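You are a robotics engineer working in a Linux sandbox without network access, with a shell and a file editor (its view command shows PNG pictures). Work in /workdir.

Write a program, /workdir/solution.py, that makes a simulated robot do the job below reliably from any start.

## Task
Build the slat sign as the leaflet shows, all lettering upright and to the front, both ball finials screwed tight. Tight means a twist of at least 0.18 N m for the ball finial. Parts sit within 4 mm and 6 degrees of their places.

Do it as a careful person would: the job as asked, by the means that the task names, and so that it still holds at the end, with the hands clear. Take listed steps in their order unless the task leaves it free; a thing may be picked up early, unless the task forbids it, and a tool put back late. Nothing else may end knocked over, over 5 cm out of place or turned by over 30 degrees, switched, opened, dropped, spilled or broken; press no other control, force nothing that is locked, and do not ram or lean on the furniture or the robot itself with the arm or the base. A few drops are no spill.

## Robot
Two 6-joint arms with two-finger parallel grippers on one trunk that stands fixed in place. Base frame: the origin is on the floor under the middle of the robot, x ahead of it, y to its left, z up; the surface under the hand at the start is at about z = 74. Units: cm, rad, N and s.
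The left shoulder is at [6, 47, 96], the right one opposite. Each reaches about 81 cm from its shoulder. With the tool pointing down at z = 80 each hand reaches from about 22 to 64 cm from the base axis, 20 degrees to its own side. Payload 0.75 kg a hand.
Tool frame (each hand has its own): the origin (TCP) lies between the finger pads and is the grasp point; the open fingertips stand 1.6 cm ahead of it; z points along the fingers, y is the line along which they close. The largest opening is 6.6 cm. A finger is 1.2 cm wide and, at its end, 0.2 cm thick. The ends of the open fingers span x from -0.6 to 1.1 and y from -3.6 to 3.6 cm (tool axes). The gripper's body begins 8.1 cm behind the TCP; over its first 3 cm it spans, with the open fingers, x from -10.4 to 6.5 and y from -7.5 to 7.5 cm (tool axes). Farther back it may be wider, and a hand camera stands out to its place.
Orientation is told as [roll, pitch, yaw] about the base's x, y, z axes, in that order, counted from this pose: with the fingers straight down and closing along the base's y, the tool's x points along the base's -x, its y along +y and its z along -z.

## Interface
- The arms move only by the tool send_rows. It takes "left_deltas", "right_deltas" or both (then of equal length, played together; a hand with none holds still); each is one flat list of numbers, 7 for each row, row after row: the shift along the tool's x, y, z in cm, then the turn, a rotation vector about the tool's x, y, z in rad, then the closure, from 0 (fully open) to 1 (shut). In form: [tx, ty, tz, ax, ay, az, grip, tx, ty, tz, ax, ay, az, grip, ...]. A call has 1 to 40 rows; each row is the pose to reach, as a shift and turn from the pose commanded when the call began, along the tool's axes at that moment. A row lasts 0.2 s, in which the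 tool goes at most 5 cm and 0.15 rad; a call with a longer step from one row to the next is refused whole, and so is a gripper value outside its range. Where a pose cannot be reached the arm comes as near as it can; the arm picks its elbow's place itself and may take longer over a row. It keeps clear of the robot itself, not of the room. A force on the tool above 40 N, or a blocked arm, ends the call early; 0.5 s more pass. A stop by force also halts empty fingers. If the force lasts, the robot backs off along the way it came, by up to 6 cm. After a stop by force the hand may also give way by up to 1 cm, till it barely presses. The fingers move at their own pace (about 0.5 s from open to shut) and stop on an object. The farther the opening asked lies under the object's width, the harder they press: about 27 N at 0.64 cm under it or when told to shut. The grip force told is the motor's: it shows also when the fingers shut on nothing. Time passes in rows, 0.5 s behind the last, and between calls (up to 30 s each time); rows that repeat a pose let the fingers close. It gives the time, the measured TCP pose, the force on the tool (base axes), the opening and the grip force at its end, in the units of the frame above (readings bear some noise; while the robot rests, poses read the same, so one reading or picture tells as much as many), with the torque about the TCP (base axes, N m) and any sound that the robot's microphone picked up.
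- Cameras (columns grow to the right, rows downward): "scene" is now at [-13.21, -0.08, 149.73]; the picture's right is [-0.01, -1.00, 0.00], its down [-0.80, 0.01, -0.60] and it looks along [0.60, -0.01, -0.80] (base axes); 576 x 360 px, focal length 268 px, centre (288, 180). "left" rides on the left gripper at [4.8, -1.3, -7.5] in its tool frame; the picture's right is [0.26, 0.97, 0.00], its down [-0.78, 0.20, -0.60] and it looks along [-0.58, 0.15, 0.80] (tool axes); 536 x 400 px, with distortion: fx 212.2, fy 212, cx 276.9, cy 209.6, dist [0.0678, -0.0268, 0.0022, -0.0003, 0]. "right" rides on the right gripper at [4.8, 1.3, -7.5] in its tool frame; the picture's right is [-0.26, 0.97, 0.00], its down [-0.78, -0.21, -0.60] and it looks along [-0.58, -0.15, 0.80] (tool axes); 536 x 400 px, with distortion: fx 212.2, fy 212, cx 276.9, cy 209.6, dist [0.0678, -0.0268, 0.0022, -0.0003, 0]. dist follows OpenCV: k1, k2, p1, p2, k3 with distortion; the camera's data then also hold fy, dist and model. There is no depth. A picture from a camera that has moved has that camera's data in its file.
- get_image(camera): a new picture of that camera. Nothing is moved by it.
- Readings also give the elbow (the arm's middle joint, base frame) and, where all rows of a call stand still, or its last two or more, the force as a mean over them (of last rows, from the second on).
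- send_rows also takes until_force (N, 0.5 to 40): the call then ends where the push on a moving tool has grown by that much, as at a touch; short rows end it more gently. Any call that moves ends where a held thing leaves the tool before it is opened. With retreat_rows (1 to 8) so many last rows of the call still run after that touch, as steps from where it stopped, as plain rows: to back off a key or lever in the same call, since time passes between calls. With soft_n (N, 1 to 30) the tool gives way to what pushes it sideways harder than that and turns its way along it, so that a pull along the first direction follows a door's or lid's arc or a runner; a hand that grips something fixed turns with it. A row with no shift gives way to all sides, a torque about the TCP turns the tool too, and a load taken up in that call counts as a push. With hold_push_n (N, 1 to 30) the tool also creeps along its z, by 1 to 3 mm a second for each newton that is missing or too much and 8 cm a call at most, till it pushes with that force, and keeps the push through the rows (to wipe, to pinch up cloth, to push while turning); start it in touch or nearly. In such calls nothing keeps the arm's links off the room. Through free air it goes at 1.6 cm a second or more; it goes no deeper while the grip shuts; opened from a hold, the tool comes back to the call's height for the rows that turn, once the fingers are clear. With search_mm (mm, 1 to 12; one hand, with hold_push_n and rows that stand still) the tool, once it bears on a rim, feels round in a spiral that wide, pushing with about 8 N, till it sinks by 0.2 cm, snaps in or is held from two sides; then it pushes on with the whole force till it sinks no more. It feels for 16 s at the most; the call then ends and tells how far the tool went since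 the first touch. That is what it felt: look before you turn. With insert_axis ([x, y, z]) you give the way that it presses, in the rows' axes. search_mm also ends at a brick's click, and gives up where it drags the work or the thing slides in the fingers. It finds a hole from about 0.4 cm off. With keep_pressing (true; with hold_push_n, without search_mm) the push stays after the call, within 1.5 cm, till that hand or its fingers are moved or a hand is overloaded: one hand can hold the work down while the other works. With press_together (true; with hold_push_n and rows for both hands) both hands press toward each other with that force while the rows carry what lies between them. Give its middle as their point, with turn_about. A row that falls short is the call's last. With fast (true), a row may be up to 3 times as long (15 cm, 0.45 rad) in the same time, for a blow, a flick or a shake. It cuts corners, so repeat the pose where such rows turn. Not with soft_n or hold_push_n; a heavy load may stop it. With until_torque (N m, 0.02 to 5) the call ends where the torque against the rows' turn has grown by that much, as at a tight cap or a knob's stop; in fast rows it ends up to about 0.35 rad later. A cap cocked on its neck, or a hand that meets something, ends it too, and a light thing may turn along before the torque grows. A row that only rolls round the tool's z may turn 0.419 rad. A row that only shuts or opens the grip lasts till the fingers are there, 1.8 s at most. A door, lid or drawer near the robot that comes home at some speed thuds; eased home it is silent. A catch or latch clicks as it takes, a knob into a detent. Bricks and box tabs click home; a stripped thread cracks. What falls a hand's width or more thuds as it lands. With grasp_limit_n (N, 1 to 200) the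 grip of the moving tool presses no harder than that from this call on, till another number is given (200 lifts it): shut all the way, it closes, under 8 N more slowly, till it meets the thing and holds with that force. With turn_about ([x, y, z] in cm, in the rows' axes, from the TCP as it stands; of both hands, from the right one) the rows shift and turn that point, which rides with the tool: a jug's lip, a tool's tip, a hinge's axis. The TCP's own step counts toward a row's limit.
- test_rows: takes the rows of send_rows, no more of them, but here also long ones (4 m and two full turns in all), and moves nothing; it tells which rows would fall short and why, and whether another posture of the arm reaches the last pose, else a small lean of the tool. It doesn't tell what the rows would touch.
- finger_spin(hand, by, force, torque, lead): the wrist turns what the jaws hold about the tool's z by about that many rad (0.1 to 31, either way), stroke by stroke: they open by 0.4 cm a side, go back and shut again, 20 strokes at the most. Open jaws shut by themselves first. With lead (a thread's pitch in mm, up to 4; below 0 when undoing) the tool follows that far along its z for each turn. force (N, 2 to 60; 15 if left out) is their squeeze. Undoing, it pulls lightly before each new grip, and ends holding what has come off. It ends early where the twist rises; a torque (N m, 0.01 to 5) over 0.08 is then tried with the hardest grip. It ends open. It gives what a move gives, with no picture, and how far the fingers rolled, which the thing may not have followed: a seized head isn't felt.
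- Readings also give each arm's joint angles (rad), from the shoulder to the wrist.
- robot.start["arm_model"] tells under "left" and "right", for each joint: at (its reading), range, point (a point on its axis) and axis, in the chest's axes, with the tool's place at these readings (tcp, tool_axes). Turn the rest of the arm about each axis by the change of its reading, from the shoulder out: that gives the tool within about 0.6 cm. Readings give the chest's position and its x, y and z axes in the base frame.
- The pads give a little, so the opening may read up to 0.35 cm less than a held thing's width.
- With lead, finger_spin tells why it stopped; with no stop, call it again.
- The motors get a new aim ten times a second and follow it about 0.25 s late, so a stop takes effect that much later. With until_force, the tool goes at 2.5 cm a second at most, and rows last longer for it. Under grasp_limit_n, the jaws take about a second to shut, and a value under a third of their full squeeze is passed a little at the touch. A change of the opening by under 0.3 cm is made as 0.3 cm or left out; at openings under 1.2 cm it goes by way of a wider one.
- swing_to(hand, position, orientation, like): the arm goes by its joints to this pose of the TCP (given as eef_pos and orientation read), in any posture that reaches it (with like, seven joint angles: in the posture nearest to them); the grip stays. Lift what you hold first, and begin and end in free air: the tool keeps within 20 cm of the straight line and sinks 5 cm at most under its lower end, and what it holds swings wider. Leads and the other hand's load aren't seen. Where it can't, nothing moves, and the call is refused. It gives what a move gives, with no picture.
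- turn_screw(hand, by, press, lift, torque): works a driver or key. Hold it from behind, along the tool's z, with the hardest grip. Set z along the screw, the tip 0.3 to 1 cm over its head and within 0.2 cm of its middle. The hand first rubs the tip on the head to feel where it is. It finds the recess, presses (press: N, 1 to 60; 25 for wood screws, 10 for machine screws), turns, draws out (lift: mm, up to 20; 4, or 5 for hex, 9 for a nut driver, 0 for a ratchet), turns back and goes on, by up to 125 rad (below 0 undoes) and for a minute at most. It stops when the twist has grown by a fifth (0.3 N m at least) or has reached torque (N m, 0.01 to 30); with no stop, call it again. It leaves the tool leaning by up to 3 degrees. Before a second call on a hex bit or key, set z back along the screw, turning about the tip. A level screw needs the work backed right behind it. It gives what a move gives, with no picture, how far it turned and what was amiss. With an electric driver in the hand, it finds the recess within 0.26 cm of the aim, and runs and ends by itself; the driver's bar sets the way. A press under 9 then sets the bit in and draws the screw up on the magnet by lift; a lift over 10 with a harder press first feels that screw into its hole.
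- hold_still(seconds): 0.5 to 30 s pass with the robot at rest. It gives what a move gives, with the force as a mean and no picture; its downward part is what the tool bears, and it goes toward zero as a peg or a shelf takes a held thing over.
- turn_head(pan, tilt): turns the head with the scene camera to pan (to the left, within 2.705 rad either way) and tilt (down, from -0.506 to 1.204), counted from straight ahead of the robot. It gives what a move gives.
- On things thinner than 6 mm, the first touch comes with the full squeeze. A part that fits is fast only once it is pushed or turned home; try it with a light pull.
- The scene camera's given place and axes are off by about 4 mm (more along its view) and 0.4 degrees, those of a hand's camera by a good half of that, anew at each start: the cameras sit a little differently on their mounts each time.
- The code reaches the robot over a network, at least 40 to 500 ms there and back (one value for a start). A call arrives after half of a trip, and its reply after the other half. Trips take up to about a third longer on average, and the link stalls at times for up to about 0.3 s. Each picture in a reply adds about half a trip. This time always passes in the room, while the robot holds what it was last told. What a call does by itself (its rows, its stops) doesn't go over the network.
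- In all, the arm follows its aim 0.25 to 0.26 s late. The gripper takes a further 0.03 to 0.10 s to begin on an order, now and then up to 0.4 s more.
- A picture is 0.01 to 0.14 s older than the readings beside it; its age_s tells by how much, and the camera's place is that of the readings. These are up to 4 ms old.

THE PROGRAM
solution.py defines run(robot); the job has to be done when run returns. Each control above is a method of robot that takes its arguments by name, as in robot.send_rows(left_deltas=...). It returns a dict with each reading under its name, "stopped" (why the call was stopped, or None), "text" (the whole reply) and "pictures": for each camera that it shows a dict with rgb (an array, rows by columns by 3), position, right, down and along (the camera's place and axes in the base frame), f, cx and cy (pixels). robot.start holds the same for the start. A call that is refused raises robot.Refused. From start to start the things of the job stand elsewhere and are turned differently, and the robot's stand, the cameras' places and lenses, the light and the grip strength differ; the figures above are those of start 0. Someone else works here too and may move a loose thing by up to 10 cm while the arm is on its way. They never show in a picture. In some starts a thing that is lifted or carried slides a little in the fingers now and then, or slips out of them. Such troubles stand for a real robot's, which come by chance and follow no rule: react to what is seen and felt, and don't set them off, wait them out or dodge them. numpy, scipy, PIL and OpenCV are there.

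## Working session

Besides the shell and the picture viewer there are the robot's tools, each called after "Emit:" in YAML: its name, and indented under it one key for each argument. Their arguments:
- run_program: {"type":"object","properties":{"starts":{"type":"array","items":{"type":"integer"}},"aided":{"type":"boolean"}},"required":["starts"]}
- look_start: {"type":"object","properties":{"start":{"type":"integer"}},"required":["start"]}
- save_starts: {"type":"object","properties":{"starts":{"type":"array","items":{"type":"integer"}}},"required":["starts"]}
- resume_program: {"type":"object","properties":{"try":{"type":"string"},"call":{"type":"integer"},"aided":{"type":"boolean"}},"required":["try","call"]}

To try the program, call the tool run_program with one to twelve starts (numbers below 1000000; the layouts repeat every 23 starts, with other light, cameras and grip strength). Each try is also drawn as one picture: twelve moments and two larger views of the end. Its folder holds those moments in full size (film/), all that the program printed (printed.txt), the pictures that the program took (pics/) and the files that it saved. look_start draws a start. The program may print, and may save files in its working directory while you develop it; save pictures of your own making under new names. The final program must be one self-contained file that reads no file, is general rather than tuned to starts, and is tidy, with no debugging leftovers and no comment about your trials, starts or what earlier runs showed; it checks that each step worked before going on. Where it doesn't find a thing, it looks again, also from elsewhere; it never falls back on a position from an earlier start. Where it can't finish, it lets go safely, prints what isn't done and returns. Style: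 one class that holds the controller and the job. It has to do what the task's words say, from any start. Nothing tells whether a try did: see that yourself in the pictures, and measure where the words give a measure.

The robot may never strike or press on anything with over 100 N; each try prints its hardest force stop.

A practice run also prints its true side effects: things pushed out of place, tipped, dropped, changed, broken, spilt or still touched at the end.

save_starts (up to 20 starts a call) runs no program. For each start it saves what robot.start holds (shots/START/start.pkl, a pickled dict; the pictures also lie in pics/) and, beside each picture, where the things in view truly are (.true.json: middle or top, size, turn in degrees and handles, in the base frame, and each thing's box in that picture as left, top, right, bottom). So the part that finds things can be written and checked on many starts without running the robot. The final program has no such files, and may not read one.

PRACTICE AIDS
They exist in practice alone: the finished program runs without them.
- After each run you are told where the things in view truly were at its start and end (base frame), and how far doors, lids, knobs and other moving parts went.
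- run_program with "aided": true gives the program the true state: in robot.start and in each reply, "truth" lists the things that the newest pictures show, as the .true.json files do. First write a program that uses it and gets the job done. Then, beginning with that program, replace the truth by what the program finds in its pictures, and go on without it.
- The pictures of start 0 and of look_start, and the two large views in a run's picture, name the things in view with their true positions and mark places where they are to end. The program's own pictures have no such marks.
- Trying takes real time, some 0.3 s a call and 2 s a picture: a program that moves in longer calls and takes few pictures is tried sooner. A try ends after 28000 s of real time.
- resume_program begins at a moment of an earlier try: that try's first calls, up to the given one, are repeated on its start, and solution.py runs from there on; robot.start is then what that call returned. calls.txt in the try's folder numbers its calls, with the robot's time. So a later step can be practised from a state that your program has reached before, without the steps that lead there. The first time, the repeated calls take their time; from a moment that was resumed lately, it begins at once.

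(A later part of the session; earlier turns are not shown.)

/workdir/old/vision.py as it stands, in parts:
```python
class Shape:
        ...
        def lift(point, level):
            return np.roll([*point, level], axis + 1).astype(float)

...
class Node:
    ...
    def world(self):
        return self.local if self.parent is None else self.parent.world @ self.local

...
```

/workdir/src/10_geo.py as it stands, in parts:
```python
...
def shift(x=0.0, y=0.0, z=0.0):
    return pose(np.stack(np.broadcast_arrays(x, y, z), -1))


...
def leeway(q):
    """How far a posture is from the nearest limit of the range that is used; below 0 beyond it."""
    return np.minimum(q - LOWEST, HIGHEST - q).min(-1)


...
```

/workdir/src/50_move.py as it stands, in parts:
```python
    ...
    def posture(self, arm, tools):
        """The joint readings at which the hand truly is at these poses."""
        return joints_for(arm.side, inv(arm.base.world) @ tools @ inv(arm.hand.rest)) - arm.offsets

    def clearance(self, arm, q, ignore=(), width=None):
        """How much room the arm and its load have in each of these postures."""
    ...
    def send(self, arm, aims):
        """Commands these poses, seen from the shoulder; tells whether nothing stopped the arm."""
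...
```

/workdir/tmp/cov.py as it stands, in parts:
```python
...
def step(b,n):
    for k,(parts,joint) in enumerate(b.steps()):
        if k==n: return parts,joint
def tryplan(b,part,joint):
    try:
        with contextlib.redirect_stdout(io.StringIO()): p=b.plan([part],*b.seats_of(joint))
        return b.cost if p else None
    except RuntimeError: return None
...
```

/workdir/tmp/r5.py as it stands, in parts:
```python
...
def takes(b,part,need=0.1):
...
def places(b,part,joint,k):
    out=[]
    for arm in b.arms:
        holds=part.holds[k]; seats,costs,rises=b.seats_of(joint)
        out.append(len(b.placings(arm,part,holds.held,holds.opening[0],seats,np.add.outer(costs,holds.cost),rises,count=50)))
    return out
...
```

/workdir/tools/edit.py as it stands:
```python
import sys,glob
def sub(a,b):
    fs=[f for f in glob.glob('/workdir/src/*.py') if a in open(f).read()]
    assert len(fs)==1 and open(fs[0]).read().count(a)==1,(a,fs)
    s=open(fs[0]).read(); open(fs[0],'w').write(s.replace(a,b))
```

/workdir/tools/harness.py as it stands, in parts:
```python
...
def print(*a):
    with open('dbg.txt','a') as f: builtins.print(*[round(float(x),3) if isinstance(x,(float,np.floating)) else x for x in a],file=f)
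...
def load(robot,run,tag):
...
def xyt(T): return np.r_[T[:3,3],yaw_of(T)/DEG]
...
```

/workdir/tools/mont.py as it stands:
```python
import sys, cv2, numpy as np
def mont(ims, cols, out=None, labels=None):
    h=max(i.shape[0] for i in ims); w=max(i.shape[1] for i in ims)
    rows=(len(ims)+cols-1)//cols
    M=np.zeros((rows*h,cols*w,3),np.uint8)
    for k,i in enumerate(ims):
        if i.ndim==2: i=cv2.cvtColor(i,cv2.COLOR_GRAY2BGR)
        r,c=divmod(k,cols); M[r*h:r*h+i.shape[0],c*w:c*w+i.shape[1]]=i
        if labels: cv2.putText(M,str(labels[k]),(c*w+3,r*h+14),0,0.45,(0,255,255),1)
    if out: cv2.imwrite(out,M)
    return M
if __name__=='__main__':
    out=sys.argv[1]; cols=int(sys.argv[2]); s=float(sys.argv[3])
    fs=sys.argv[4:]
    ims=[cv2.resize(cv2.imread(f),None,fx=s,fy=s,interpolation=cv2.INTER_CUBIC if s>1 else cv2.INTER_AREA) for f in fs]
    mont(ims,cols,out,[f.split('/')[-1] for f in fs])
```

```bash
cd /workdir; head -n 28 runs/051_start97/dbg.txt | cut -c1-220; cat src/50_move* src/55_find*
```

```text
case ('048_start97', '13') 0.1
plan finial left [-0.15  0.    0.75  0.    3.14  0.  ] 0.0
# 854 near finial 11 (0, array([0.59]), array([26]))
# 857 near finial 4.5 (1, array([0.73]), array([29]))
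take finial left short [ 0.04 -0.01  0.04] width 2.44 33.1
# 864 held 2.44 [ 0.09  0.   -0.03 -0.02  0.02 -0.  ] (3, array([0.74]), array([39]))
# 867 seen 3 [[0.26, 0.12, 4.29]] [0.58 0.51 0.81] (2, array([0.72, 0.68, 0.69]), array([39, 15, 75]))
vantage [0.91 1.1 ] [0, 40, 55, 180, 14]
   suspect ['grasp'] [ 26  90 110] [0.44 0.84 0.82] [0.69 0.84 0.82] [array([ 0.03,  0.01, -0.02,  0.04, -0.08, -0.  ])]
# 872 seen 3 [[0.56, 0.03, 4.36]] [0.78 0.64 0.48] (2, array([0.69, 0.84, 0.81]), array([ 26,  90, 110]))
   suspect ['grasp'] [36 11 93] [0.55 0.56 0.73] [0.73 0.56 0.74] [array([-0.01, -0.  , -0.03, -0.04,  0.07, -0.  ])]
# 876 seen 3 [[-0.22, 0.05, 0.61]] [0.63 0.56 0.58] (1, array([0.73, 0.56, 0.74]), array([40, 11, 93]))
   suspect ['grasp'] [ 35  84 102] [0.68 0.86 0.75] [0.8  0.86 0.76] [array([-0.03, -0.  , -0.03,  0.03, -0.04,  0.  ])]
# 878 seen 3 [[-0.12, 0.02, 0.6]] [0.67 0.63 0.48] (1, array([0.75, 0.86, 0.76]), array([ 36,  83, 101]))
   suspect ['grasp'] [38 12 89] [0.67 0.64 0.72] [0.78 0.64 0.73] [array([-0.01,  0.  , -0.  , -0.01,  0.03,  0.  ])]
# 882 seen 3 [[-0.12, 0.07, 0.52]] [0.62 0.49 0.51] (1, array([0.78, 0.64, 0.73]), array([40, 12, 88]))
# 884 seen 3 [[-0.09, 0.07, 0.55]] [0.58 0.49 0.44] (1, array([0.67, 0.85, 0.74]), array([ 36,  82, 101]))
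# 889 seen 3 [[-0.09, 0.01, 0.49]] [0.6  0.46 0.49] (1, array([0.73, 0.69, 0.71]), array([39, 13, 84]))
# 891 seen 3 [[-0.05, 0.03, 0.52]] [0.56 0.46 0.44] (1, array([0.76, 0.84, 0.75]), array([ 38,  83, 100]))
vantage [0.86 1.07] [1, 120, 55, 180, 18]
# 896 seen 3 [[0.04, 0.02, 0.72]] [0.5  0.39 0.38] (1, array([0.8 , 0.8 , 0.89]), array([ 39, 105, 196]))
# 902 seen 3 [[-0.01, -0.01, 0.64]] [0.6  0.44 0.41] (1, array([0.69, 0.61, 0.68]), array([39, 13, 83]))
# 904 seen 3 [[-0.0, -0.0, 0.65]] [0.57 0.4  0.36] (1, array([0.78, 0.8 , 0.9 ]), array([ 39, 104, 200]))
   path [ 0.03  0.09 -0.23] [3.7, -4.0, 4.0]
# 907 seen 3 [[0.09, 0.02, -0.02]] [0.82 0.65 0.53] (1, array([0.86, 0.81, 0.9 ]), array([ 38,  98, 193]))
in 1 [0.32]
pull (array([0.83]), array([-8.84,  0.  ,  0.69])) [-4.5, 6.4, -4.0]
down [1.5, -3.0, 0.0] [[0.13, 0.04, 0.12]]
    # --------------------------------------------------------------------------------- moving

    def posture(self, arm, tools):
        """The joint readings at which the hand truly is at these poses."""
        return joints_for(arm.side, inv(arm.base.world) @ tools @ inv(arm.hand.rest)) - arm.offsets

    def clearance(self, arm, q, ignore=(), width=None):
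        """How much room the arm and its load have in each of these postures."""
        frames = arm.base.world @ chain(arm.side, np.reshape(q, (-1, 6)) + arm.offsets)
        spare = np.array([0, 0, 0, 1])
        half = (arm.width if width is None else width) / 2
        balls = [finger.shape.balls + (0, side * half, 0, 0)
                 for finger, side in zip(arm.fingers, (1, -1))]
        balls.append(arm.hand.shape.balls + 0.3 * spare)
        if arm.held and not among(arm.held, ignore):
            load, place = arm.held.shape.balls, inv(arm.hand.world) @ arm.held.world
            balls.append(np.c_[apply(place, load[:, :3]), load[:, 3]])
        balls, forearm = np.concatenate(balls), arm.links[1].shape.balls + spare
        points = np.concatenate([apply(frames[:, 6], balls[:, :3]),
                                 apply(frames[:, 2], forearm[:, :3])], 1)
        things = self.things(but=[*arm.body, *arm.other.body, arm.held, *ignore])
        limbs = [node for node in arm.other.body if not among(node, ignore)]
        room = np.minimum(gaps(points, things), gaps(points, limbs) - 1.5)
        return (room - np.r_[balls[:, 3], forearm[:, 3]]).min(1)

    def choose(self, arm, paths, costs, need=0.1, enough=1.0, count=1, stretch=0.0, **options):
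        """The cheapest of these joint paths that are in reach and have room, as {index: cost}."""
        reach = leeway(paths).min(1) + stretch
        costs = costs + 600 * np.maximum(0.2 - reach, 0) ** 2
        order = np.flatnonzero((reach > 0) & (np.abs(np.diff(paths, axis=1)) < 0.6).all((1, 2)))
        order, totals = order[np.argsort(costs[order])], {}
        for batch in np.array_split(order, len(order) // 60 + 1):
            if not len(batch) or (np.array([*totals.values()]) <= costs[batch[0]]).sum() >= count:
                break
            room = self.clearance(arm, paths[batch], **options).reshape(len(batch), -1).min(1)
            totals.update({i: costs[i] + 10 * max(1 - r / enough, 0)
                           for i, r in zip(batch, room) if r > need})
        return {i: totals[i] for i in sorted(totals, key=totals.get)[:count]}

    def route(self, arm, goal, margin):
        """Joint postures that lead to a goal through free air, or None."""
        ends = np.array([arm.q, goal])
        tools = (arm.base.world @ chain(arm.side, ends + arm.offsets))[:, 6]
        ups, backs = grid([0, 5, 12, 22], [0, 5, 12])
        lifts = self.posture(arm, shift(z=ups[1:]) @ tools[:, None] @ shift(z=-backs[1:]))
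        strays = (ends[0] + self.random.random((120, 1)) * (ends[1] - ends[0])
                  + self.random.normal(size=(120, 6)) * (0.3, 0.3, 0.3, 0.4, 0.4, 0.5)
                  - (0, 0.25, 0.1, 0, 0, 0))
        stops = np.concatenate([lifts.reshape(-1, 6), strays])
        stops = stops[leeway(stops) > 0]
        stops = np.concatenate([ends, stops[self.clearance(arm, stops) > 1.5]])
        spans = length((stops[:, None] - stops) * LEVERS)
        tight = self.clearance(arm, ends)

        def free(a, b):
            way = np.linspace(stops[a], stops[b], int(spans[a, b] / 1.2) + 2)
            need = (tight + 0.12 * length((way[:, None] - ends) * LEVERS)).min(1).clip(max=margin)
            return all((self.clearance(arm, way[k]) > need[k] - 0.15).all()
                       for k in (slice(len(way) // 2 % 5, None, 5), slice(None)))

        queue, done = [(0.0, 0.0, [0])], set()
        for _ in range(1500):
            while queue and queue[0][2][-1] in done:
                heapq.heappop(queue)
            if not queue:
                break
            _, cost, way = heapq.heappop(queue)
            if len(way) == 1 or free(*way[-2:]):
                if way[-1] == 1:
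                    return stops[way]
                done.add(way[-1])
                for stop in set(range(len(stops))) - done:
                    total = cost + spans[way[-1], stop] + 3
                    heapq.heappush(queue, (total + 1.3 * spans[stop, 1], total, way + [stop]))
        return None

    def send_rows(self, arm, steps):
        """Sends shifts and turns of the tool; tells whether the arm went all the way."""
        rows = np.c_[steps, np.full(len(steps), arm.closure)]
        self.read(self.robot.send_rows(**{arm.name + "_deltas": rows.ravel().tolist()}))
        stopped, short = self.reply["stopped"], "out of reach" in self.reply["text"]
        arm.aim = chain(arm.side, arm.q)[6] if stopped else arm.aim @ untwist(steps[-1])
        if short:
            self.anchor(arm, self.aims(arm, arm.q, 0))
        if arm.held and arm.width < arm.hold.width / 2:
            self.lose(arm)
        self.stops += bool(stopped)
        require(not stopped or self.stops < 2, "a hand keeps meeting something")
        return not (stopped or short)

    def send(self, arm, aims):
        """Commands these poses, seen from the shoulder; tells whether nothing stopped the arm."""
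        require(leeway(joints_for(arm.side, aims)).min() > -0.07, "a move is out of reach")
        rows = [arm.aim]
        for aim in aims:
            step = length(twist(inv(rows[-1]) @ aim).reshape(2, 3)) / (4.5, 0.14)
            rows += list(between(rows[-1], aim, np.linspace(0, 1, int(step.max()) + 2)[1:]))
        for batch in np.array_split(rows[1:], len(rows) // 40 + 1):
            if not self.send_rows(arm, twist(inv(arm.aim) @ batch)):
                return False
        return True

    def lose(self, arm):
        """Breaks off when a part has slipped out. Over its rack or its place, it may drop in."""
        part, arm.held = arm.held, None
        parent, rest = part.home
        if parent and length((parent.world @ rest - part.world)[:2, 3]) < 2:
            self.put(part, rest, [0.3, 0.1, 0.1, 0.1, 0.02, 0.02], parent)
        else:
            self.put(part, part.world, 0)
            part.known = False
        raise RuntimeError(f"the {part.name} slipped out")

    def aims(self, arm, q, heading=None, force=0 * Z, point=TIP):
        """The poses to command for these joint angles, with sag and friction made good.

        The joints are to move with this heading, and a point of the tool is to bear a force.
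        """
        frames = arm.base.world @ chain(arm.side, q + arm.offsets)
        moment = np.cross(apply(frames[..., 6, :, :], [point])[..., 0, :], force)
        wrench = np.concatenate([force + 0 * moment, moment], -1)
        lead = GIVE * np.einsum("...ja,...a->...j", joint_screws(arm.side, frames), wrench) / 100
        heading = np.clip(lead / 0.003, -1, 1) if heading is None else heading
        lead += arm.drag[:, 0] + heading * arm.drag[:, 1] - sag(arm.side, q)
        return chain(arm.side, q + lead)[..., 6, :, :]

    def follow(self, arm, way, pace=2.6, force=0 * Z):
        """Moves through these postures, `pace` cm a row, with the fingertips bearing this force."""
        start = arm.q
        way = np.concatenate([[start], np.reshape(way, (-1, 6))])
        marks = np.r_[0, np.cumsum(length(np.diff(way, axis=0) * LEVERS) + 1e-9)]
        shares = np.linspace(0, 1, int(1.25 * marks[-1] / pace) + 2)
        shares = np.interp(np.r_[shares, 1], [0, 0.12, 0.85, 1], [0, 0.06, 0.94, 1])
        path = np.stack([np.interp(shares * marks[-1], marks, joint) for joint in way.T], 1)
        steps = np.diff(path, axis=0)
        steps[-1] = steps[-2]
        heading = np.clip(steps * len(steps) / 0.003, -1, 1)
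        done = self.send(arm, self.aims(arm, path[1:], heading, force))
        if done and not force.any():
            self.learn_drag(arm, start, heading[-1], arm.aim)
        return done

    def slide(self, arm, step, point=None, pace=0.5, free=True):
        """Shifts a point that rides with the hand; returns by how much it fell short.

        The aim is not turned, which keeps the wrist steady. A joint stays put till its aim leaves
        a band of friction, so the aims are sought at which such joints take the point there.
        """
        point = arm.hand.world[:3, 3] if point is None else point
        start, local = arm.q, apply(inv(arm.joints.world), point)
        count = int(length(step) / pace) + 1
        steps = np.outer(np.r_[1:count + 1, count] / count, step)
        aims = pose(arm.aim[:3, 3] + steps, arm.aim[:3, :3])
        lag = sag(arm.side, joints_for(arm.side, aims)) - arm.drag[:, 0]
        for _ in range(50):
            rests = joints_for(arm.side, aims) + lag
            q = np.clip(start, rests - arm.drag[:, 1], rests + arm.drag[:, 1])
            tools = arm.base.world @ chain(arm.side, q + arm.offsets)[:, 6]
            aims[:, :3, 3] += 0.7 * np.clip(point + steps - apply(tools, [local])[:, 0], -0.3, 0.3)
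        ending = [aims[-1], aims[-1], self.eased(arm, aims[-1], q[-1])]
        if self.send(arm, np.array([*aims, *ending]) if free else aims) and free:
            self.learn_drag(arm, start, np.sign(arm.q - start), aims[-1])
        return point + step - apply(arm.joints.world, local)

    def eased(self, arm, aim, q):
        """Shifts an aim so that joints at these angles lie deep in their bands and stay put."""
        *shifted, now = joints_for(arm.side, pose(0.1 * np.eye(4, 3)) @ aim)
        lags, weights = now + sag(arm.side, q) - arm.drag[:, 0] - q, arm.drag[:, 1] ** -0.5
        step = np.linalg.lstsq(((now - shifted) * weights).T, lags * weights, rcond=None)[0]
        return pose(0.1 * step) @ aim

    def learn_drag(self, arm, start, heading, aim):
        """Updates each joint's steady lag and its band of friction after a move in free air."""
        change = min(1.0, length(arm.q - start) / 0.6)
        arm.drag_cov += np.diag([1.5e-3, 1e-3]) ** 2 * (change + 0.1)
        lags = joints_for(arm.side, aim) + sag(arm.side, arm.q) - arm.q
        for j, (steady, band) in enumerate(arm.drag):
            slid = abs(arm.q[j] - start[j]) > 0.003 and abs(heading[j]) > 0.9
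            if slid or abs(lags[j] - steady) > band:
                row = np.array([1, np.sign(heading[j] if slid else lags[j] - steady)])
                gain = arm.drag_cov[j] @ row / (row @ arm.drag_cov[j] @ row + 2e-3 ** 2)
                arm.drag[j] += gain * np.clip(lags[j] - row @ arm.drag[j], -0.008, 0.008)
                arm.drag_cov[j] -= np.outer(gain, row @ arm.drag_cov[j])
        arm.drag[:, 1] = arm.drag[:, 1].clip(0.5 * STICKING, 2 * STICKING)

    def press(self, arm, force, point=None):
        """Draws the aim ahead till a point on the hand bears this force; returns how it moved."""
        point = apply(arm.hand.world, TIP) if point is None else point
        local = apply(inv(arm.joints.world), point)
        aim = self.aims(arm, arm.q, None, force, local)
        self.send(arm, between(arm.aim, aim, [0.3, 0.6, 0.85, 1, 1]))
        return apply(arm.joints.world, local) - point

    def steer(self, arm, tool, pace=1.0):
        """Moves the hand straight to a pose."""
        way = self.posture(arm, between(arm.hand.world, tool, np.linspace(0, 1, 9)[1:]))
        return self.follow(arm, way, pace)

    def settle(self, arm, node, goal, points, within=0.05, tilt=0.03, tries=8):
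        """Brings the hand, or the part in it, to a pose in free air; mostly these points count."""
        for left in range(tries, 0, -1):
            places = apply(node.world, points)
            misses = apply(goal, points) - places
            step, sideways = misses.mean(0), length(misses[:, :2]).max()
            turned = (length(twist(inv(node.world) @ goal)[3:]) > tilt * (1 + 0.3 * (tries - left))
                      or length((misses - step)[:, :2]).max() > 0.9 * within)
            if not turned and sideways < within and abs(step[2]) < 3 * within:
                return
            if turned and left > 2:
                self.steer(arm, goal @ inv(node.world) @ arm.hand.world)
            else:
                self.slide(arm, step, places.mean(0))

    def roll(self, arm, angle):
        """Turns the wrist alone, about the tool's z; tells whether nothing stopped it."""
        angles = np.linspace(0, angle, int(abs(angle) / 0.4) + 2)[1:]
        return self.send_rows(arm, np.outer(angles, np.eye(6)[5]))

    def travel(self, arm, goal, margin=2.0):
        """Goes to a posture by a free way; tells whether it got there."""
        way = self.route(arm, goal, margin) if leeway(goal) > -0.04 else None
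        return way is not None and self.follow(arm, way[1:], 1.3 * margin)

    def park(self, arm):
        """Draws an arm back to its own side, out of the head's view of the work."""
        goal = self.posture(arm, pose((24, 52 * arm.side, 107), DOWN))
        return length(goal - arm.q) < 0.15 or any(self.travel(arm, goal, m) for m in (2, 1, 0.4))

    def anchor(self, arm, aim):
        """Sends an arm to an aim by its joints, which also makes its commanded pose known."""
        arm.aim, tool = aim, arm.shoulder @ aim
        self.read(self.robot.swing_to(
            hand=arm.name, position=tool[:3, 3].tolist(),
            orientation=Rotation.from_matrix(tool[:3, :3] @ DOWN).as_euler("xyz").tolist(),
            like=np.insert(joints_for(arm.side, aim), 2, 0).tolist()))

    def grip(self, arm, width):
        """Sets the fingers' opening; 0 shuts them with full force."""
        arm.closure = 1 - width / OPEN
        self.send_rows(arm, np.zeros((2, 6)))


    # ------------------------------------------------------------------------- finding things

    def free_arms(self):
        return [arm for arm in self.arms if not arm.held]

    def lookouts(self):
        """Yields views of the whole work: the head's, then a few from each free hand."""
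        yield self.picture()
        for arm in self.free_arms():
            for x, y, z, heading, lean in LOOKOUTS:
                tool = shift(x, y * arm.side, z) @ leaning(heading * arm.side * DEG, lean * DEG)
                if self.travel(arm, self.posture(arm, tool)):
                    yield self.picture(arm)
            self.park(arm)

    def survey(self):
        """Finds the kit from the head, then learns each arm's errors from what its camera sees."""
        for arm in self.arms:
            self.observe(arm.view, arm.fingers)
        for arm in self.arms:
            self.anchor(arm, inv(arm.shoulder) @ pose((24, 52 * arm.side, 107), DOWN))
        self.read(self.robot.turn_head(pan=0, tilt=0.85))
        things = [self.spacer_rack, self.slat_rack, self.foot, self.post_rack, self.star_rack,
                  self.leaflet, self.rail, *self.finials]
        for view in self.lookouts():
            if view.camera is self.scene or self.observe(view, self.parts):
                for thing in things:
                    if not thing.known:
                        self.find(view, thing)
                self.read_labels(view)
        missing = [thing.name for thing in things if not thing.known]
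        require(not missing, f"the {', '.join(missing)} could not be found")
        require(len(self.slats[0].colour) == len(self.stars[0].colour) == 1,
                "the colours are not clear")
        self.surroundings.shape = surroundings_shape(self.slat_rack.world[1, 3] + 11)

    def read_labels(self, view):
        if self.foot.known:
            self.read_label(view)
        for rack, parts, colours in ((self.slat_rack, self.slats, SLATS),
                                     (self.star_rack, self.stars, STARS)):
            if rack.known and len(parts[0].colour) > 1:
                self.name_colours(view, parts, colours)

    def views_round(self, place):
        """Yields views of a place from the nearest free hand, twice, and from the head."""
        heading, lean, spin, distance = grid(np.arange(0, 360, 30) * DEG, [0, 0.25, 0.5, 0.75],
                                             np.arange(4) * np.pi / 2, [22, 29])
        eyes = pose(place) @ leaning(heading, lean, spin) @ shift(z=-distance) @ turn(Y, 20 * DEG)
        arm = min(self.free_arms(), key=lambda arm: length(arm.base.world[:3, 3] - place))
        self.park(arm.other)
        postures = self.posture(arm, eyes @ pose(-arm.lens[:3, 3]))
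        for _ in range(2):
            costs = 8 * lean + 0.1 * distance + 5 * self.random.random(len(lean))
            if any(self.travel(arm, postures[i])
                   for i in self.choose(arm, postures[:, None], costs, 2, 3, count=4)):
                self.grip(arm, OPEN)
                yield self.picture(arm)
        self.park(arm)
        yield self.picture()

    def kin(self, part):
        """The parts that stand on the same thing as this one."""
        return [other for other in self.parts if lineage(other)[-1] is lineage(part)[-1]]

    def shows(self, view, part, least=0.42):
        """Tells whether a view shows a part in its place, by its edges and its colour."""
        if not among(part, self.observe(view, self.kin(part), least=least)):
            return False
        points = [point * (1, 0, 1) - 0.25 * Z for point, _, weight in part.probes if weight > 0]
        tints = self.tints_at(view, part, points) if part.colour else None
        if tints is not None and likeness(tints, part.colour[0]).mean() < 0.7: print('   colour', part.name, likeness(tints, part.colour[0]).mean(), np.median(tints, 0)) #D
        return tints is None or likeness(tints, part.colour[0]).mean() > 0.3

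    def spot(self, part):
        """Looks for a part in its place, and round there; tells whether it was found."""
        place = apply(part.world, part.shape.middle)
        if among(self.foot, lineage(part.parent)):
            if any(self.shows(view, part, 0.5) for view in self.views_round(place)):
                return True
        for view in self.views_round(place):
            if part.parent and len(self.kin(part)) > 1 and not self.observe(view, self.kin(part)):
                self.find(view, lineage(part)[-1], 12)
            if self.shows(view, part, 0.5) or self.find(view, part, 12, part is not self.foot):
                return True
        return False

    def seek(self, part):
        """Makes sure where a part is. If it is not near its last place, it is sought all over."""
        finds = (self.find(view, part, None, part is not self.foot) for view in self.lookouts())
        require(self.spot(part) or any(found and self.spot(part) for found in finds),
                f"the {part.name} is lost")
        print('#', self.robot.n(), 'sought', part.name, twist(part.world), part.parent and part.parent.name) #D
```

```bash
cd /workdir; sed -n '/def lies_well/,/def has_caught/p' src/70_job*; cat tmp/r5.py; cat tools/lib.py
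```

```text
    def lies_well(self, arm):
        """Tells whether a held part has not turned much between the pads."""
        return abs(twist(arm.grasp.rest)[4]) < 0.4

    def seats_of(self, joint):
        """The poses in which a part may be let go, their costs, and the way down to each."""
        drops = joint.ways[:, 2, 3]
        return joint.seat() @ joint.ways, 3 * drops, joint.rise - drops

    def choose_way(self, arm, joint):
        """Settles which way round a held part goes in, and from how high it is let go."""
        seats = self.lies_well(arm) and self.seats_in_reach(arm, *self.seats_of(joint))
        if not seats:
            self.empty_hands()
        require(seats, "a part lay askew in the hand")
        way = joint.ways[seats[0]]
        joint.way, joint.drop = pose(axes=way[:3, :3]), way[2, 3]

    def carry(self, arm, part, joint):
        """Carries a part to over its entry, with a look at how it lies in the hand."""
        self.choose_way(arm, joint)
        joint.flip = flips = turn(Z, [0, np.pi])
        tools = self.entry(joint, True) @ inv(part.world) @ arm.hand.world
        best = self.posture(arm, shift(z=joint.over) @ tools)[:, 2].argmax()
        joint.flip = flips[best]
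        goals = self.posture(arm, shift(z=joint.over + np.array([3.5, 2.2, 1.2])) @ tools[best])
        require(any(self.travel(arm, goal) for goal in goals),
                f"there is no way to place the {part.name}")
        self.loosen(arm.grasp, SLIP)
        self.unsettle(self.foot, 0.5 * NUDGE)
        self.watch(arm, part, joint)

    def line_up(self, arm, part, joint):
        """Brings a part over its entry while the other hand watches; returns its miss, if seen."""
        def over():
            return shift(z=joint.over) @ self.entry(joint, True)

        if not any(self.watch(arm.other, part, joint) for _ in self.rounds(arm.other, part, joint)):
            return None
        for _ in range(4):
            require(self.lies_well(arm), f"the {part.name} turned in the hand")
            self.settle(arm, part, over(), joint.points, 0.7 * joint.play, 0.015)
            self.watch(arm, part, joint)
            if not self.watch(arm.other, part, joint):
                return None
            miss = length(self.misses(part, joint, over())[:, :2]).max()
            if miss < joint.play:
                break
        return miss

    def thread(self, arm, part, joint):
        """Moves a part along the path into its place; returns how much too high it stays.

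        The path sways to spread the posts, and the more so if they lean toward each other.
        """
        tops = [apply(post.world, POST_HEIGHT * Z) for post in self.posts]
        narrow = np.clip(POST_X - length(tops[1] - tops[0]) / 2, 0, 0.3)
        start = apply(self.entry(joint, True), joint.points).mean(0)
        axes = (self.entry(joint) @ joint.flip)[:3, :3]
        for point in joint.path:
            goal = start + axes @ (point + narrow * (point[0] > 0) * X)
            for _ in range(1 if point is joint.path[-1] else 3):
                middle = apply(part.world, joint.points).mean(0)
                short = self.slide(arm, goal - middle, middle, 0.25, free=False)
                print('   path', short, self.reply[arm.name + '_ft_force']) #D
                if length(short * (1, 1, 0.4)) < 0.14:
                    break
        return -short[2]

    def has_caught(self, arm, finial):
import sys; sys.path.insert(0,'/workdir/tools'); sys.path.insert(0,'/workdir/tmp')
from cov import *
def takes(b,part,need=0.1):
    out=[]
    for arm in b.arms:
        n=0
        for holds in part.holds:
            tools=part.world@holds.taken; tools=np.concatenate([tools,shift(z=holds.lift[0])@tools[:,2:]],1)
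            n+=len(b.choose(arm,b.posture(arm,tools),holds.cost,need=need,enough=0.3,count=200,width=holds.opening[0],ignore=[b.surroundings,*arm.other.body]))
        out.append(n)
    return out
def places(b,part,joint,k):
    out=[]
    for arm in b.arms:
        holds=part.holds[k]; seats,costs,rises=b.seats_of(joint)
        out.append(len(b.placings(arm,part,holds.held,holds.opening[0],seats,np.add.outer(costs,holds.cost),rises,count=50)))
    return out
if __name__=='__main__':
  for run in sys.argv[1:]:
    for n in (3,5,7,9,11):
        if not os.path.exists(f'runs/{run}/cp_{n}.pkl'): continue
        b=load(run,str(n)); parts,joint=step(b,n); part=parts[0]; T=part.world.copy(); row=[]
        for a in b.arms: a.q=b.posture(a,pose((24,52*a.side,107),DOWN))
        for roll,k in ((90,2),(-90,1)):
            P=T@shift(0,-np.sign(roll)*0.6,0.8+0.4)@turn(X,roll*DEG)@shift(z=-1.45); b.put(part,P,0); b.refresh()
            c=tryplan(b,part,joint); row.append((takes(b,part),takes(b,part,-0.3),places(b,part,joint,1),places(b,part,joint,2),c and round(c)))
        print(run,part.name,T[:2,3].round(),*row,flush=True)
import sys,pickle,json,glob,time,os; sys.path.insert(0,'/workdir/tools')
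from mont import mont
exec(compile(''.join(open(f).read() for f in sorted(glob.glob('/workdir/src/*.py'))),'solution','exec'))
np.set_printoptions(precision=2,suppress=True,linewidth=200)
def survey(s):
    return pickle.load(open(glob.glob(f'/workdir/runs/00[89]_start{s}')[0]+'/log.pkl','rb'))
def truthpose(t): return upright(t['centre'][0],t['centre'][1],t['foot_top_z'][0],t['yaw']*DEG)
class Replay:
    Refused=KeyError
    def n(s): return 0
    def __init__(s,start): s.start=start; s.pic=None
    def get_image(s,camera): return {'pictures':{camera:s.pic}}
def overlay(b,v,nodes,s=2,crop=None,flip=False,col=(255,255,0)):
    im=cv2.resize(v.rgb[:,:,::-1].astype(np.uint8),None,fx=s,fy=s,interpolation=cv2.INTER_CUBIC)
    nodes=[n for n in nodes if len(n.shape.edges) and all(l.known for l in lineage(n))]
    m=marks_of(v,nodes,b.blockers())
    if len(m.owner):
        for p in trace(v,m)[0]: cv2.circle(im,tuple((((p+.5)*s-.5)*16).astype(int)),6,col,-1,cv2.LINE_AA,4)
    if crop is not None:
        x0,y0,x1,y1=[int(c*s) for c in crop]; im=im[max(y0,0):y1,max(x0,0):x1]
    return im[::-1,::-1].copy() if flip else im
def wire(b,v,nodes,im,s=1,col=(0,255,0)):
    for n in nodes:
        P=n.shape.points
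        for k in range(0,len(P)-7,8):
            B=apply(n.world,P[k:k+8])
            for i,j in [(0,1),(0,2),(0,4),(1,3),(1,5),(2,3),(2,6),(3,7),(4,5),(4,6),(5,7),(6,7)]:
                px,ok=project(v,np.linspace(B[i],B[j],30))
                for a,c,o in zip(px,px[1:],ok&np.roll(ok,-1)):
                    if o: cv2.line(im,tuple((((a+.5)*s-.5)*16).astype(int)),tuple((((c+.5)*s-.5)*16).astype(int)),col,1,cv2.LINE_AA,4)
    return im
def from_survey(s):
    L=survey(s); st=dict(L[0]['last']); s0=pickle.load(open('/workdir/shots/0/start.pkl','rb'))
    R=Replay(s0); b=SignBuilder(R); b.read(L[0]['last']); R.pic=L[0]['pic']
    return b,b.picture(),L[0]['reply']['truth']

def topview(b,title='',sc=3.0,extra=()):
    im=np.full((int(72*sc),int(104*sc),3),255,np.uint8)
    P=lambda p:np.c_[(50-p[:,1])*sc,(84-p[:,0])*sc].astype(np.int32)
    for sd in(1,-1): cv2.circle(im,tuple(P(np.array([[6,47*sd]]))[0]),int(55*sc),(220,220,220))
    cv2.line(im,*map(tuple,P(np.array([[18.5,60],[18.5,-60]]))),(0,0,0))
    for n in b.things(but=[b.table,b.nodes[index(b.table,b.nodes)+1],b.surroundings,*b.left.body,*b.right.body]):
        col={'foot':(0,60,140),'cross rail':(0,160,220),'finial':(255,0,255)}.get(n.name,(120,120,120))
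        cv2.polylines(im,[cv2.convexHull(P(apply(n.world,n.shape.points)))],True,col,1,cv2.LINE_AA)
    cv2.line(im,*map(tuple,P(apply(b.foot.world,[[-7,-4.3,0],[7,-4.3,0]]))),(0,0,255),2)
    for T in extra: cv2.polylines(im,[cv2.convexHull(P(apply(T,b.foot.shape.points)))],True,(0,180,0),1,cv2.LINE_AA); cv2.line(im,*map(tuple,P(apply(T,[[-7,-4.3,0],[7,-4.3,0]]))),(0,100,0),1)
    cv2.putText(im,str(title),(2,12),0,.45,(0,0,0)); return im
def layout(k):
    K=pickle.load(open('/workdir/tmp/layouts.pkl','rb'))[k]
    b=SignBuilder(Replay(pickle.load(open('/workdir/shots/0/start.pkl','rb'))))
    for name,T in K.items():
        n=b.finials[int(name[1])] if name in('f0','f1') else getattr(b,name,None)
        if n is not None and T is not None and np.ndim(T)==2 and T[2,3]>1: b.lay(n,T,.5)
    for a in b.arms: a.q=b.posture(a,pose((24,52*a.side,107),DOWN))
    b.surroundings.shape=surroundings_shape(b.slat_rack.world[1,3]+11); b.refresh(); return b,K["s"]
def tile(ims,c):
    ims=ims+[np.full_like(ims[0],255)]*(-len(ims)%c); return np.vstack([np.hstack(ims[i:i+c]) for i in range(0,len(ims),c)])
def xyt(T): return np.r_[T[:3,3],yaw_of(T)/DEG]
def load(run,tag):
    n,d=pickle.load(open(glob.glob(f'/workdir/runs/{run}*')[0]+f'/cp_{tag}.pkl','rb'))
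    b=SignBuilder(Replay(pickle.load(open('/workdir/shots/0/start.pkl','rb')))); views=[a.view for a in b.arms]; b.__dict__.update(d)
    for a,v in zip(b.arms,views): v.camera=a.camera; a.view=v
    return b
import zlib
_B=[None]
def snaps(run): return {s['call']:s for s in pickle.load(open(f'/workdir/snaps/{run}.pkl','rb')) if s['pic']}
def restore(s):
    if _B[0] is None: _B[0]=SignBuilder(Replay(pickle.load(open('/workdir/shots/0/start.pkl','rb'))))
    b=_B[0]; N=b.nodes; g=lambda i:None if i is None else N[i]
    for n,(name,rest,p,known,col) in zip(N,s['state']): n.name,n.rest,n.parent,n.known,n.colour=name,rest.copy(),g(p),known,col
    k=6*len(s['state']); b.cov=np.frombuffer(zlib.decompress(s['cov'])).reshape(k,k).copy()
    for a,(q,o,w,h,lens) in zip(b.arms,s['arms']): a.q,a.offsets,a.width,a.held,a.lens=q.copy(),o.copy(),w,g(h),lens
    for k,v in s['lists'].items(): setattr(b,k,[N[i] for i in v])
    b.refresh(); p,=s['pic'].values()
    return b,view_of({**p,'rgb':cv2.imdecode(p['rgb'],1)},N[s['cam']]),[N[i] for i in s['nodes']]
_load=load
def load(run,tag):
    b=_load(run,tag); fix(b); return b
def fix(b):
    f=SignBuilder(Replay(pickle.load(open('/workdir/shots/0/start.pkl','rb'))))
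    for old,new in zip(b.nodes,f.nodes):
        if old.name!='other kits': old.shape=new.shape
        for k,v in new.__dict__.items():
            if k in('holds','probes','stances') or not hasattr(old,k): setattr(old,k,v)
    b.racks=[b.post_rack,b.slat_rack,b.spacer_rack,b.star_rack]
    for a in b.arms: a.hold=getattr(a,'hold',None)
def logof(run): return pickle.load(open(f'/workdir/runs/{run}/log.pkl','rb'))
def dec(r):
    r=dict(r)
    if r.get('pictures'): r['pictures']={c:{**p,'rgb':cv2.imdecode(p['rgb'],1) if p['rgb'].ndim<3 else p['rgb']} for c,p in r['pictures'].items()}
    return r

def save(*a): pass
```

```bash
cd /workdir; cat > tmp/ed.py <<'E'
import sys; sys.path.insert(0,'/workdir/tools')
from edit import sub
sub("self.send(arm, [shift(z=-0.4) @ arm.aim])","self.send(arm, shift(z=[-0.4]) @ arm.aim)")
E
python tmp/ed.py; cat src/25_holds*; sed -n '/def add_holds/,/^    def [a-z]*_[a-z]*(self, [a-z]*, [a-z]*)/p' src/40_frames* | head -90; grep -n "def shift" -A6 src/10_geo*
```

```text
# ---------------------------------------------------------------------------------------------
# Ways to hold a part, and to haul the foot.

def holds_of(width, opening, lift, xs, zs, sides, leans, tilts=0, pads=TIP, base=np.eye(4),
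             lengthwise=False, risk=0, roll=0):
    """Ways to take a part, each as three tool poses in its frame that lead up to the grasp.

    A point between the pads ends at (x, z) over a base, and the hand leans about the line along
    which they close. It comes from above, or lengthwise. It may also be tilted across that line
    for the take; the part then turns with the pads. A round part may roll between them.
    """
    x, z, yaw, lean, tilt = grid(xs, zs, np.arange(sides) * 2 * np.pi / sides,
                                 np.multiply(leans, DEG), np.multiply(tilts, DEG))
    places, backs = base @ turn(Z, yaw) @ shift(x, 0, z), shift(z=[4.5, 2, 0])
    hands = (leaning(0, lean) @ inv(pose(pads)))[:, None]
    ways = hands @ inv(backs) if lengthwise else backs @ hands
    return SimpleNamespace(
        width=width + 0 * x, opening=opening + 0 * x, lift=lift + 0 * x, yaw=yaw, lean=lean,
        pads=pose(pads + 0 * x[:, None]), roll=np.outer(roll + 0 * x, np.eye(6)[3]),
        held=places[:, None] @ ways, taken=(places @ turn(X, tilt))[:, None] @ ways,
        cost=risk + 0.5 * np.abs(x - np.mean(xs)) + 4 * np.abs(lean) + 30 * np.abs(tilt))


def post_holds():
    """A post is held from beside, by two faces or by two corners."""
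    holds = holds_of(2.4, 5.4, 4, 0.7, [6, 8, 10, 12], 8, range(40, 91, 5), lengthwise=True)
    corners = np.abs(np.sin(2 * holds.yaw))
    holds.width *= 1 + 0.41 * corners
    holds.cost += corners * (30 - 19 * holds.lean)
    return holds


def some(holds, which):
    return SimpleNamespace(**{name: values[which] for name, values in vars(holds).items()})


def stances(form, turns):
    """The poses in which a shape, turned in these ways, rests on the middle of a floor."""
    points = apply(turns, form.points)
    low, high = points.min(1), points.max(1)
    return pose(-(low + high * (1, 1, 0)) * (0.5, 0.5, 1)) @ turns


def hauled(place, hole, step):
    """Where the foot (x, y, yaw) gets to when a hole is drawn by a short step, given as x + iy.

    The far end trails. Pushing it ahead is less sure, which the second result puts a price on.
    """
    along = hole * np.exp(1j * place[..., 2])
    swing = np.angle(POST_X + 11.5 + step / along)
    middle = place[..., 0] + 1j * place[..., 1] + step + POST_X * along * (1 - np.exp(1j * swing))
    return (np.stack([middle.real, middle.imag, place[..., 2] + swing], -1),
            np.minimum((step / along).real, 0) ** 2 / 4)


def unrest(places):
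    """What it costs to leave the foot at these places."""
    off = np.concatenate([places[..., :2] - SITE[:2], wrap(places[..., 2:] - SITE[2])], -1)
    return length(off / (1.5, 0.7, 3.5 * DEG)) ** 2


def charted(table, places):
    """Reads a table over the foot's places."""
    cells = (places - CHART_CORNER) / CHART_CELL
    cells[..., 2] %= table.shape[2] - 1
    return map_coordinates(table, np.moveaxis(cells, -1, 0), order=1, cval=500)


    def add_holds(self):
        """Gives each part the ways in which it can rest and be taken, also when it has fallen."""
        def either(*sizes):
            return np.unique(np.outer([-1, 1], sizes))

        def flat(level, roll):
            return shift(z=level) @ turn(X, roll * DEG) @ shift(z=-0.4)

        leans, offsets = either(0, 5, 10, 15, 20, 27, 30), either(0, 1.5, 3, 3.8, 4.5)
        tilts, rolls = either(*range(0, 16, 3)), turn(X, np.array([0, -90, 90, -45, 45]) * DEG)
        rail = [holds_of(2.4, 4.6, 3, either(0, 1.75, 3.5), 0.45, 2, leans, either(0, 8)),
                holds_of(2.4, 3.4, 3, offsets, 0.75, 2, leans, either(8, 13, 18), risk=20)]
        spacer = [holds_of(0.8, 2.6, 2.5, offsets, 0.15, 2, leans, tilts[1::2])]
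        slat = [holds_of(0.8, 2.6, 4.5, offsets, 1.7, 2, leans, tilts)]
        slat += [holds_of(2.9, 3.7, 4, offsets, 0.25, 2, either(0, 15, 30, 40, 50),
                          base=flat(1.45, roll), lengthwise=True) for roll in (-90, 90)]
        finial = [holds_of(2.8, 4.8, 4, 0, 2.15, 16, range(0, 61, 10), pads=(0.1, 0, 0.2),
                           lengthwise=True, roll=0.12)]
        star = [holds_of(0.8, 3, 2.5, 0, 1.3, 2, leans, either(*range(0, 19, 3))),
                holds_of(2.55, 3.6, 3, 0, [0.3, 0.45], 2, either(10, 20, 30, 40),
                         base=flat(0.8, 90) @ turn(Z, np.pi / 2), lengthwise=True, risk=40)]
        lying = turn(Y, np.pi / 2) @ turn(Z, np.arange(4) * np.pi / 2)
        for parts, turns, holds in (
                ([self.rail], rolls[:1], rail), (self.spacers, rolls[:1], spacer),
                (self.slats, rolls, slat), (self.stars, rolls[:2], star),
                (self.finials, turn(X, [0, 73 * DEG]), finial),
                (self.posts, lying, [post_holds()])):
            for part in parts:
                part.stances, part.holds = stances(part.shape, turns), holds

    def put(self, node, rest, sigma, parent=None):
        """Gives a frame a new place, and forgets all else about it."""
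        node.rest, node.parent = rest, parent
        node.world = (parent.world if parent else np.eye(4)) @ rest
        self.loosen(node, sigma, 0)

    def loosen(self, node, sigma, keep=1.0):
        """Adds doubt about a frame's place, and keeps only a share of the former error."""
        self.cov[node.slot] *= keep
        self.cov[:, node.slot] *= keep
        self.cov[node.slot, node.slot] += np.square(sigma)

    def unsettle(self, node, sigma):
        """Adds doubt that is given along and about the base's axes."""
        spread = np.kron(np.eye(2), node.world[:3, :3].T) * sigma
        self.cov[np.ix_(node.slot, node.slot)] += spread @ spread.T

    def hang(self, node, parent, world=None):
        """Hangs a frame on another one, where it is."""
        world = node.world if world is None else world
        change = np.eye(len(self.cov))
        change[node.slot] = np.linalg.solve(screws(world), self.motion(node) - self.motion(parent))
        self.cov = change @ self.cov @ change.T
        node.parent, node.rest = parent, inv(parent.world) @ world if parent else world
        self.refresh()

    def motion(self, node):
        """How a frame moves, in the base frame, with each of the errors."""
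        out = np.zeros((6, len(self.cov)))
        for link in lineage(node):
            out[:, link.slot] = link.screws if link.arm else screws(link.world)
        return out

    def refresh(self, errors=None, commit=False):
        """Works out where all frames lie, with these errors made good."""
        errors = np.zeros(len(self.cov)) if errors is None else errors
        for node, step in zip(self.nodes, untwist(errors.reshape(-1, 6))):
            if node.arm:
                arm, offsets = node.arm, node.arm.offsets + errors[node.slot]
                frames = arm.base.world @ chain(arm.side, arm.q + offsets)
                node.world, node.screws = frames[6], joint_screws(arm.side, frames).T
                arm.links[0].rest, arm.links[1].rest = frames[1:3]
                arm.offsets = offsets if commit else arm.offsets
            else:
                local = node.rest @ step
                node.world = node.parent.world @ local if node.parent else local
                node.rest = local if commit else node.rest

    def things(self, but=()):
        """All solid frames whose place is known."""
        return [node for node in self.nodes if node.shape and not among(node, but)
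                and all(link.known for link in lineage(node))]

    def obstacles(self, *but):
        """All that stands on the table."""
        return self.things(but=[self.table, *self.left.body, *self.right.body, *but])

    def children(self, node):
        return [other for other in self.nodes if other.parent is node]

30:def shift(x=0.0, y=0.0, z=0.0):
31-    return pose(np.stack(np.broadcast_arrays(x, y, z), -1))
32-
33-
34-def turn(axis, angle):
35-    return pose(axes=rot(np.multiply.outer(angle, axis)))
36-
```

```bash
cd /workdir; cat > tmp/r7.py <<'E'
from r5 import *
b=load('048_start100','trouble375')
parts,joint=step(b,3); part=parts[0]
print(part.name,part.world.round(2),part.known,part.parent)
for s in b.slats: print(s.name,xyt(s.world))
print(xyt(b.slat_rack.world))
for need in (0.1,-0.35,-0.6,-1.0): print(need,takes(b,part,need))
for k in range(len(part.holds)): print(k,places(b,part,joint,k))
for arm in b.arms:
  for k,holds in enumerate(part.holds):
    tools=part.world@holds.taken; tools=np.concatenate([tools,shift(z=holds.lift[0])@tools[:,2:]],1)
    q=b.posture(arm,tools); ok=leeway(q).min(1)>0
    if ok.any():
        room=b.clearance(arm,q[ok],width=holds.opening[0],ignore=[b.surroundings,*arm.other.body]).reshape(ok.sum(),-1).min(1)
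        print(arm.name,k,len(ok),ok.sum(),np.sort(room)[::-1][:8])
E
cd tmp; cd ..; python tmp/r7.py; cat tmp/cov.py | head -30
```

```text
green slat [[-0.01  0.05 -1.   52.4 ]
 [-1.   -0.02  0.01 11.26]
 [-0.01  1.    0.05 75.72]
 [ 0.    0.    0.    1.  ]] True None
green slat [ 52.4   11.26  75.72 -90.39]
blue slat [ 39.9   12.44  74.5  -90.48]
white slat [ 55.96  12.31  74.48 -90.51]
yellow slat [ 43.93  12.41  74.5  -90.52]
red slat [ 47.93  12.38  74.49 -90.47]
[ 47.93  12.37  74.   -90.48]
0.1 [0, 0]
-0.35 [34, 0]
-0.6 [70, 0]
-1.0 [81, 0]
0 [50, 50]
1 [50, 50]
2 [50, 50]
left 0 2574 792 [-2.69 -2.7  -2.7  -2.71 -2.71 -2.72 -2.72 -2.72]
left 1 162 85 [-0.12 -0.13 -0.13 -0.13 -0.13 -0.13 -0.13 -0.13]
right 0 2574 15 [-4.15 -4.22 -4.35 -4.38 -4.4  -4.41 -4.52 -4.59]
"""coverage of plans for moved things: cov.py WHAT RUN..."""
import sys; sys.path.insert(0,'/workdir/tools')
from lib import *
import lib, builtins, io, contextlib
def step(b,n):
    for k,(parts,joint) in enumerate(b.steps()):
        if k==n: return parts,joint
def tryplan(b,part,joint):
    try:
        with contextlib.redirect_stdout(io.StringIO()): p=b.plan([part],*b.seats_of(joint))
        return b.cost if p else None
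    except RuntimeError: return None
if __name__=='__main__':
  rng=np.random.default_rng(1); what=sys.argv[1]
  for run in sys.argv[2:]:
    n={'rail':12,'f0':13,'f1':14}[what]
    if not os.path.exists(f'runs/{run}/cp_{n}.pkl'): continue
    b=load(run,str(n)); parts,joint=step(b,n); part=b.rail if n==12 else [f for f in b.finials if not among(f,b.built)][0]
    for a in b.arms: a.q=b.posture(a,pose((24,52*a.side,107),DOWN))
    b.refresh(); T=part.world.copy(); out=[]; k=0
    while k<12:
        d=rng.uniform(5,10)*np.exp(2j*np.pi*rng.random()); P=upright(T[0,3]+d.real,T[1,3]+d.imag,74,yaw_of(T)+rng.normal()*0.1)
        if gaps(apply(P,part.shape.points),b.obstacles(part,b.surroundings)).min()<0.6 or gaps(apply(P,part.shape.balls[:,:3]),b.obstacles(part,b.surroundings)).min()<1.2: continue
        k+=1; b.lay(part,P,0.1); c=tryplan(b,part,joint)
        if c is None: out.append(xyt(P)[[0,1,3]].round().astype(int).tolist())
    print(run,what,xyt(T).round(),'fails',out,flush=True)
```

```bash
cd /workdir; head -n 30 runs/049_start100/dbg.txt | cut -c1-220; ls runs/049_start100; cat > tmp/r7.py <<'E'
from r5 import *
for run,tag in (('048_start100','trouble375'),('049_start100','trouble422')):
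  b=load(run,tag)
  parts,joint=step(b,3); part=parts[0]
  print(part.name,part.world.round(2),part.known,part.parent)
  for need in (0.1,-0.35,-0.6,-1.0): print(need,takes(b,part,need))
  print(tryplan(b,part,joint))
  for arm in b.arms:
   for k,holds in enumerate(part.holds):
    tools=part.world@holds.taken; tools=np.concatenate([tools,shift(z=holds.lift[0])@tools[:,2:]],1)
    q=b.posture(arm,tools); ok=leeway(q).min(1)>0
    if ok.any():
        room=b.clearance(arm,q[ok],width=holds.opening[0],ignore=[b.surroundings,*arm.other.body]).reshape(ok.sum(),-1).min(1)
        print(arm.name,k,len(ok),ok.sum(),np.sort(room)[::-1][:8])
E
python tmp/r7.py
```

```text
case ('048_start100', 'trouble375') 0.2
# 375 TROUBLE no hand can take the green slat
== checkpoint trouble375 call 375 cpu 5
# 385 sought green slat [52.37 11.25 75.74  1.21 -1.2  -1.23] None
# 385 TROUBLE no hand can take the green slat
== checkpoint trouble385 call 385 cpu 8
# 395 sought green slat [52.35 11.23 75.74  1.21 -1.2  -1.23] None
# 395 TROUBLE no hand can take the green slat
== checkpoint trouble395 call 395 cpu 12
# 405 sought green slat [52.34 11.22 75.73  1.21 -1.2  -1.23] None
# 405 TROUBLE no hand can take the green slat
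== checkpoint trouble405 call 405 cpu 16
# 414 sought green slat [52.34 11.24 75.72  1.21 -1.21 -1.22] None
# 414 TROUBLE no hand can take the green slat
== checkpoint trouble414 call 414 cpu 20
# 422 sought green slat [52.34 11.26 75.71  1.21 -1.21 -1.22] None
# 422 TROUBLE no hand can take the green slat
== checkpoint trouble422 call 422 cpu 23
Traceback (most recent call last):
  File "solution.py", line 2332, in run
    try: main(r)
         ~~~~^^^
  File "solution.py", line 2352, in main
    b=load(robot,k[1],k[2]); trace_views(b); exec(k[3],{**globals(),"b":b,"robot":robot}); builtins.print("built",len(b.built))
                                             ~~~~^^^^^^^^^^^^^^^^^^^^^^^^^^^^^^^^^^^^^^^^
  File "<string>", line 1, in <module>
  File "solution.py", line 2344, in upto
    b.assemble()
    ~~~~~~~~~~^^
  File "solution.py", line 2246, in assemble
calls.txt
cp_trouble375.pkl
cp_trouble385.pkl
cp_trouble395.pkl
cp_trouble405.pkl
cp_trouble414.pkl
cp_trouble422.pkl
dbg.txt
film
film.png
log.pkl
pics
printed.txt
solution.py
v0385.jpg
v0395.jpg
v0405.jpg
v0414.jpg
v0422.jpg
green slat [[-0.01  0.05 -1.   52.4 ]
 [-1.   -0.02  0.01 11.26]
 [-0.01  1.    0.05 75.72]
 [ 0.    0.    0.    1.  ]] True None
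0.1 [0, 0]
-0.35 [34, 0]
-0.6 [70, 0]
-1.0 [81, 0]
None
left 0 2574 792 [-2.69 -2.7  -2.7  -2.71 -2.71 -2.72 -2.72 -2.72]
left 1 162 85 [-0.12 -0.13 -0.13 -0.13 -0.13 -0.13 -0.13 -0.13]
right 0 2574 15 [-4.15 -4.22 -4.35 -4.38 -4.4  -4.41 -4.52 -4.59]
green slat [[-0.01  0.   -1.   52.34]
 [-1.   -0.01  0.01 11.26]
 [-0.01  1.    0.   75.71]
 [ 0.    0.    0.    1.  ]] True None
0.1 [0, 0]
-0.35 [26, 0]
-0.6 [38, 0]
-1.0 [82, 0]
None
left 0 2574 667 [-3.36 -3.36 -3.36 -3.36 -3.36 -3.36 -3.36 -3.37]
left 1 162 91 [-0.18 -0.18 -0.18 -0.18 -0.18 -0.18 -0.18 -0.2 ]
right 0 2574 7 [-4.25 -4.34 -4.44 -4.55 -4.62 -4.74 -4.8 ]
```

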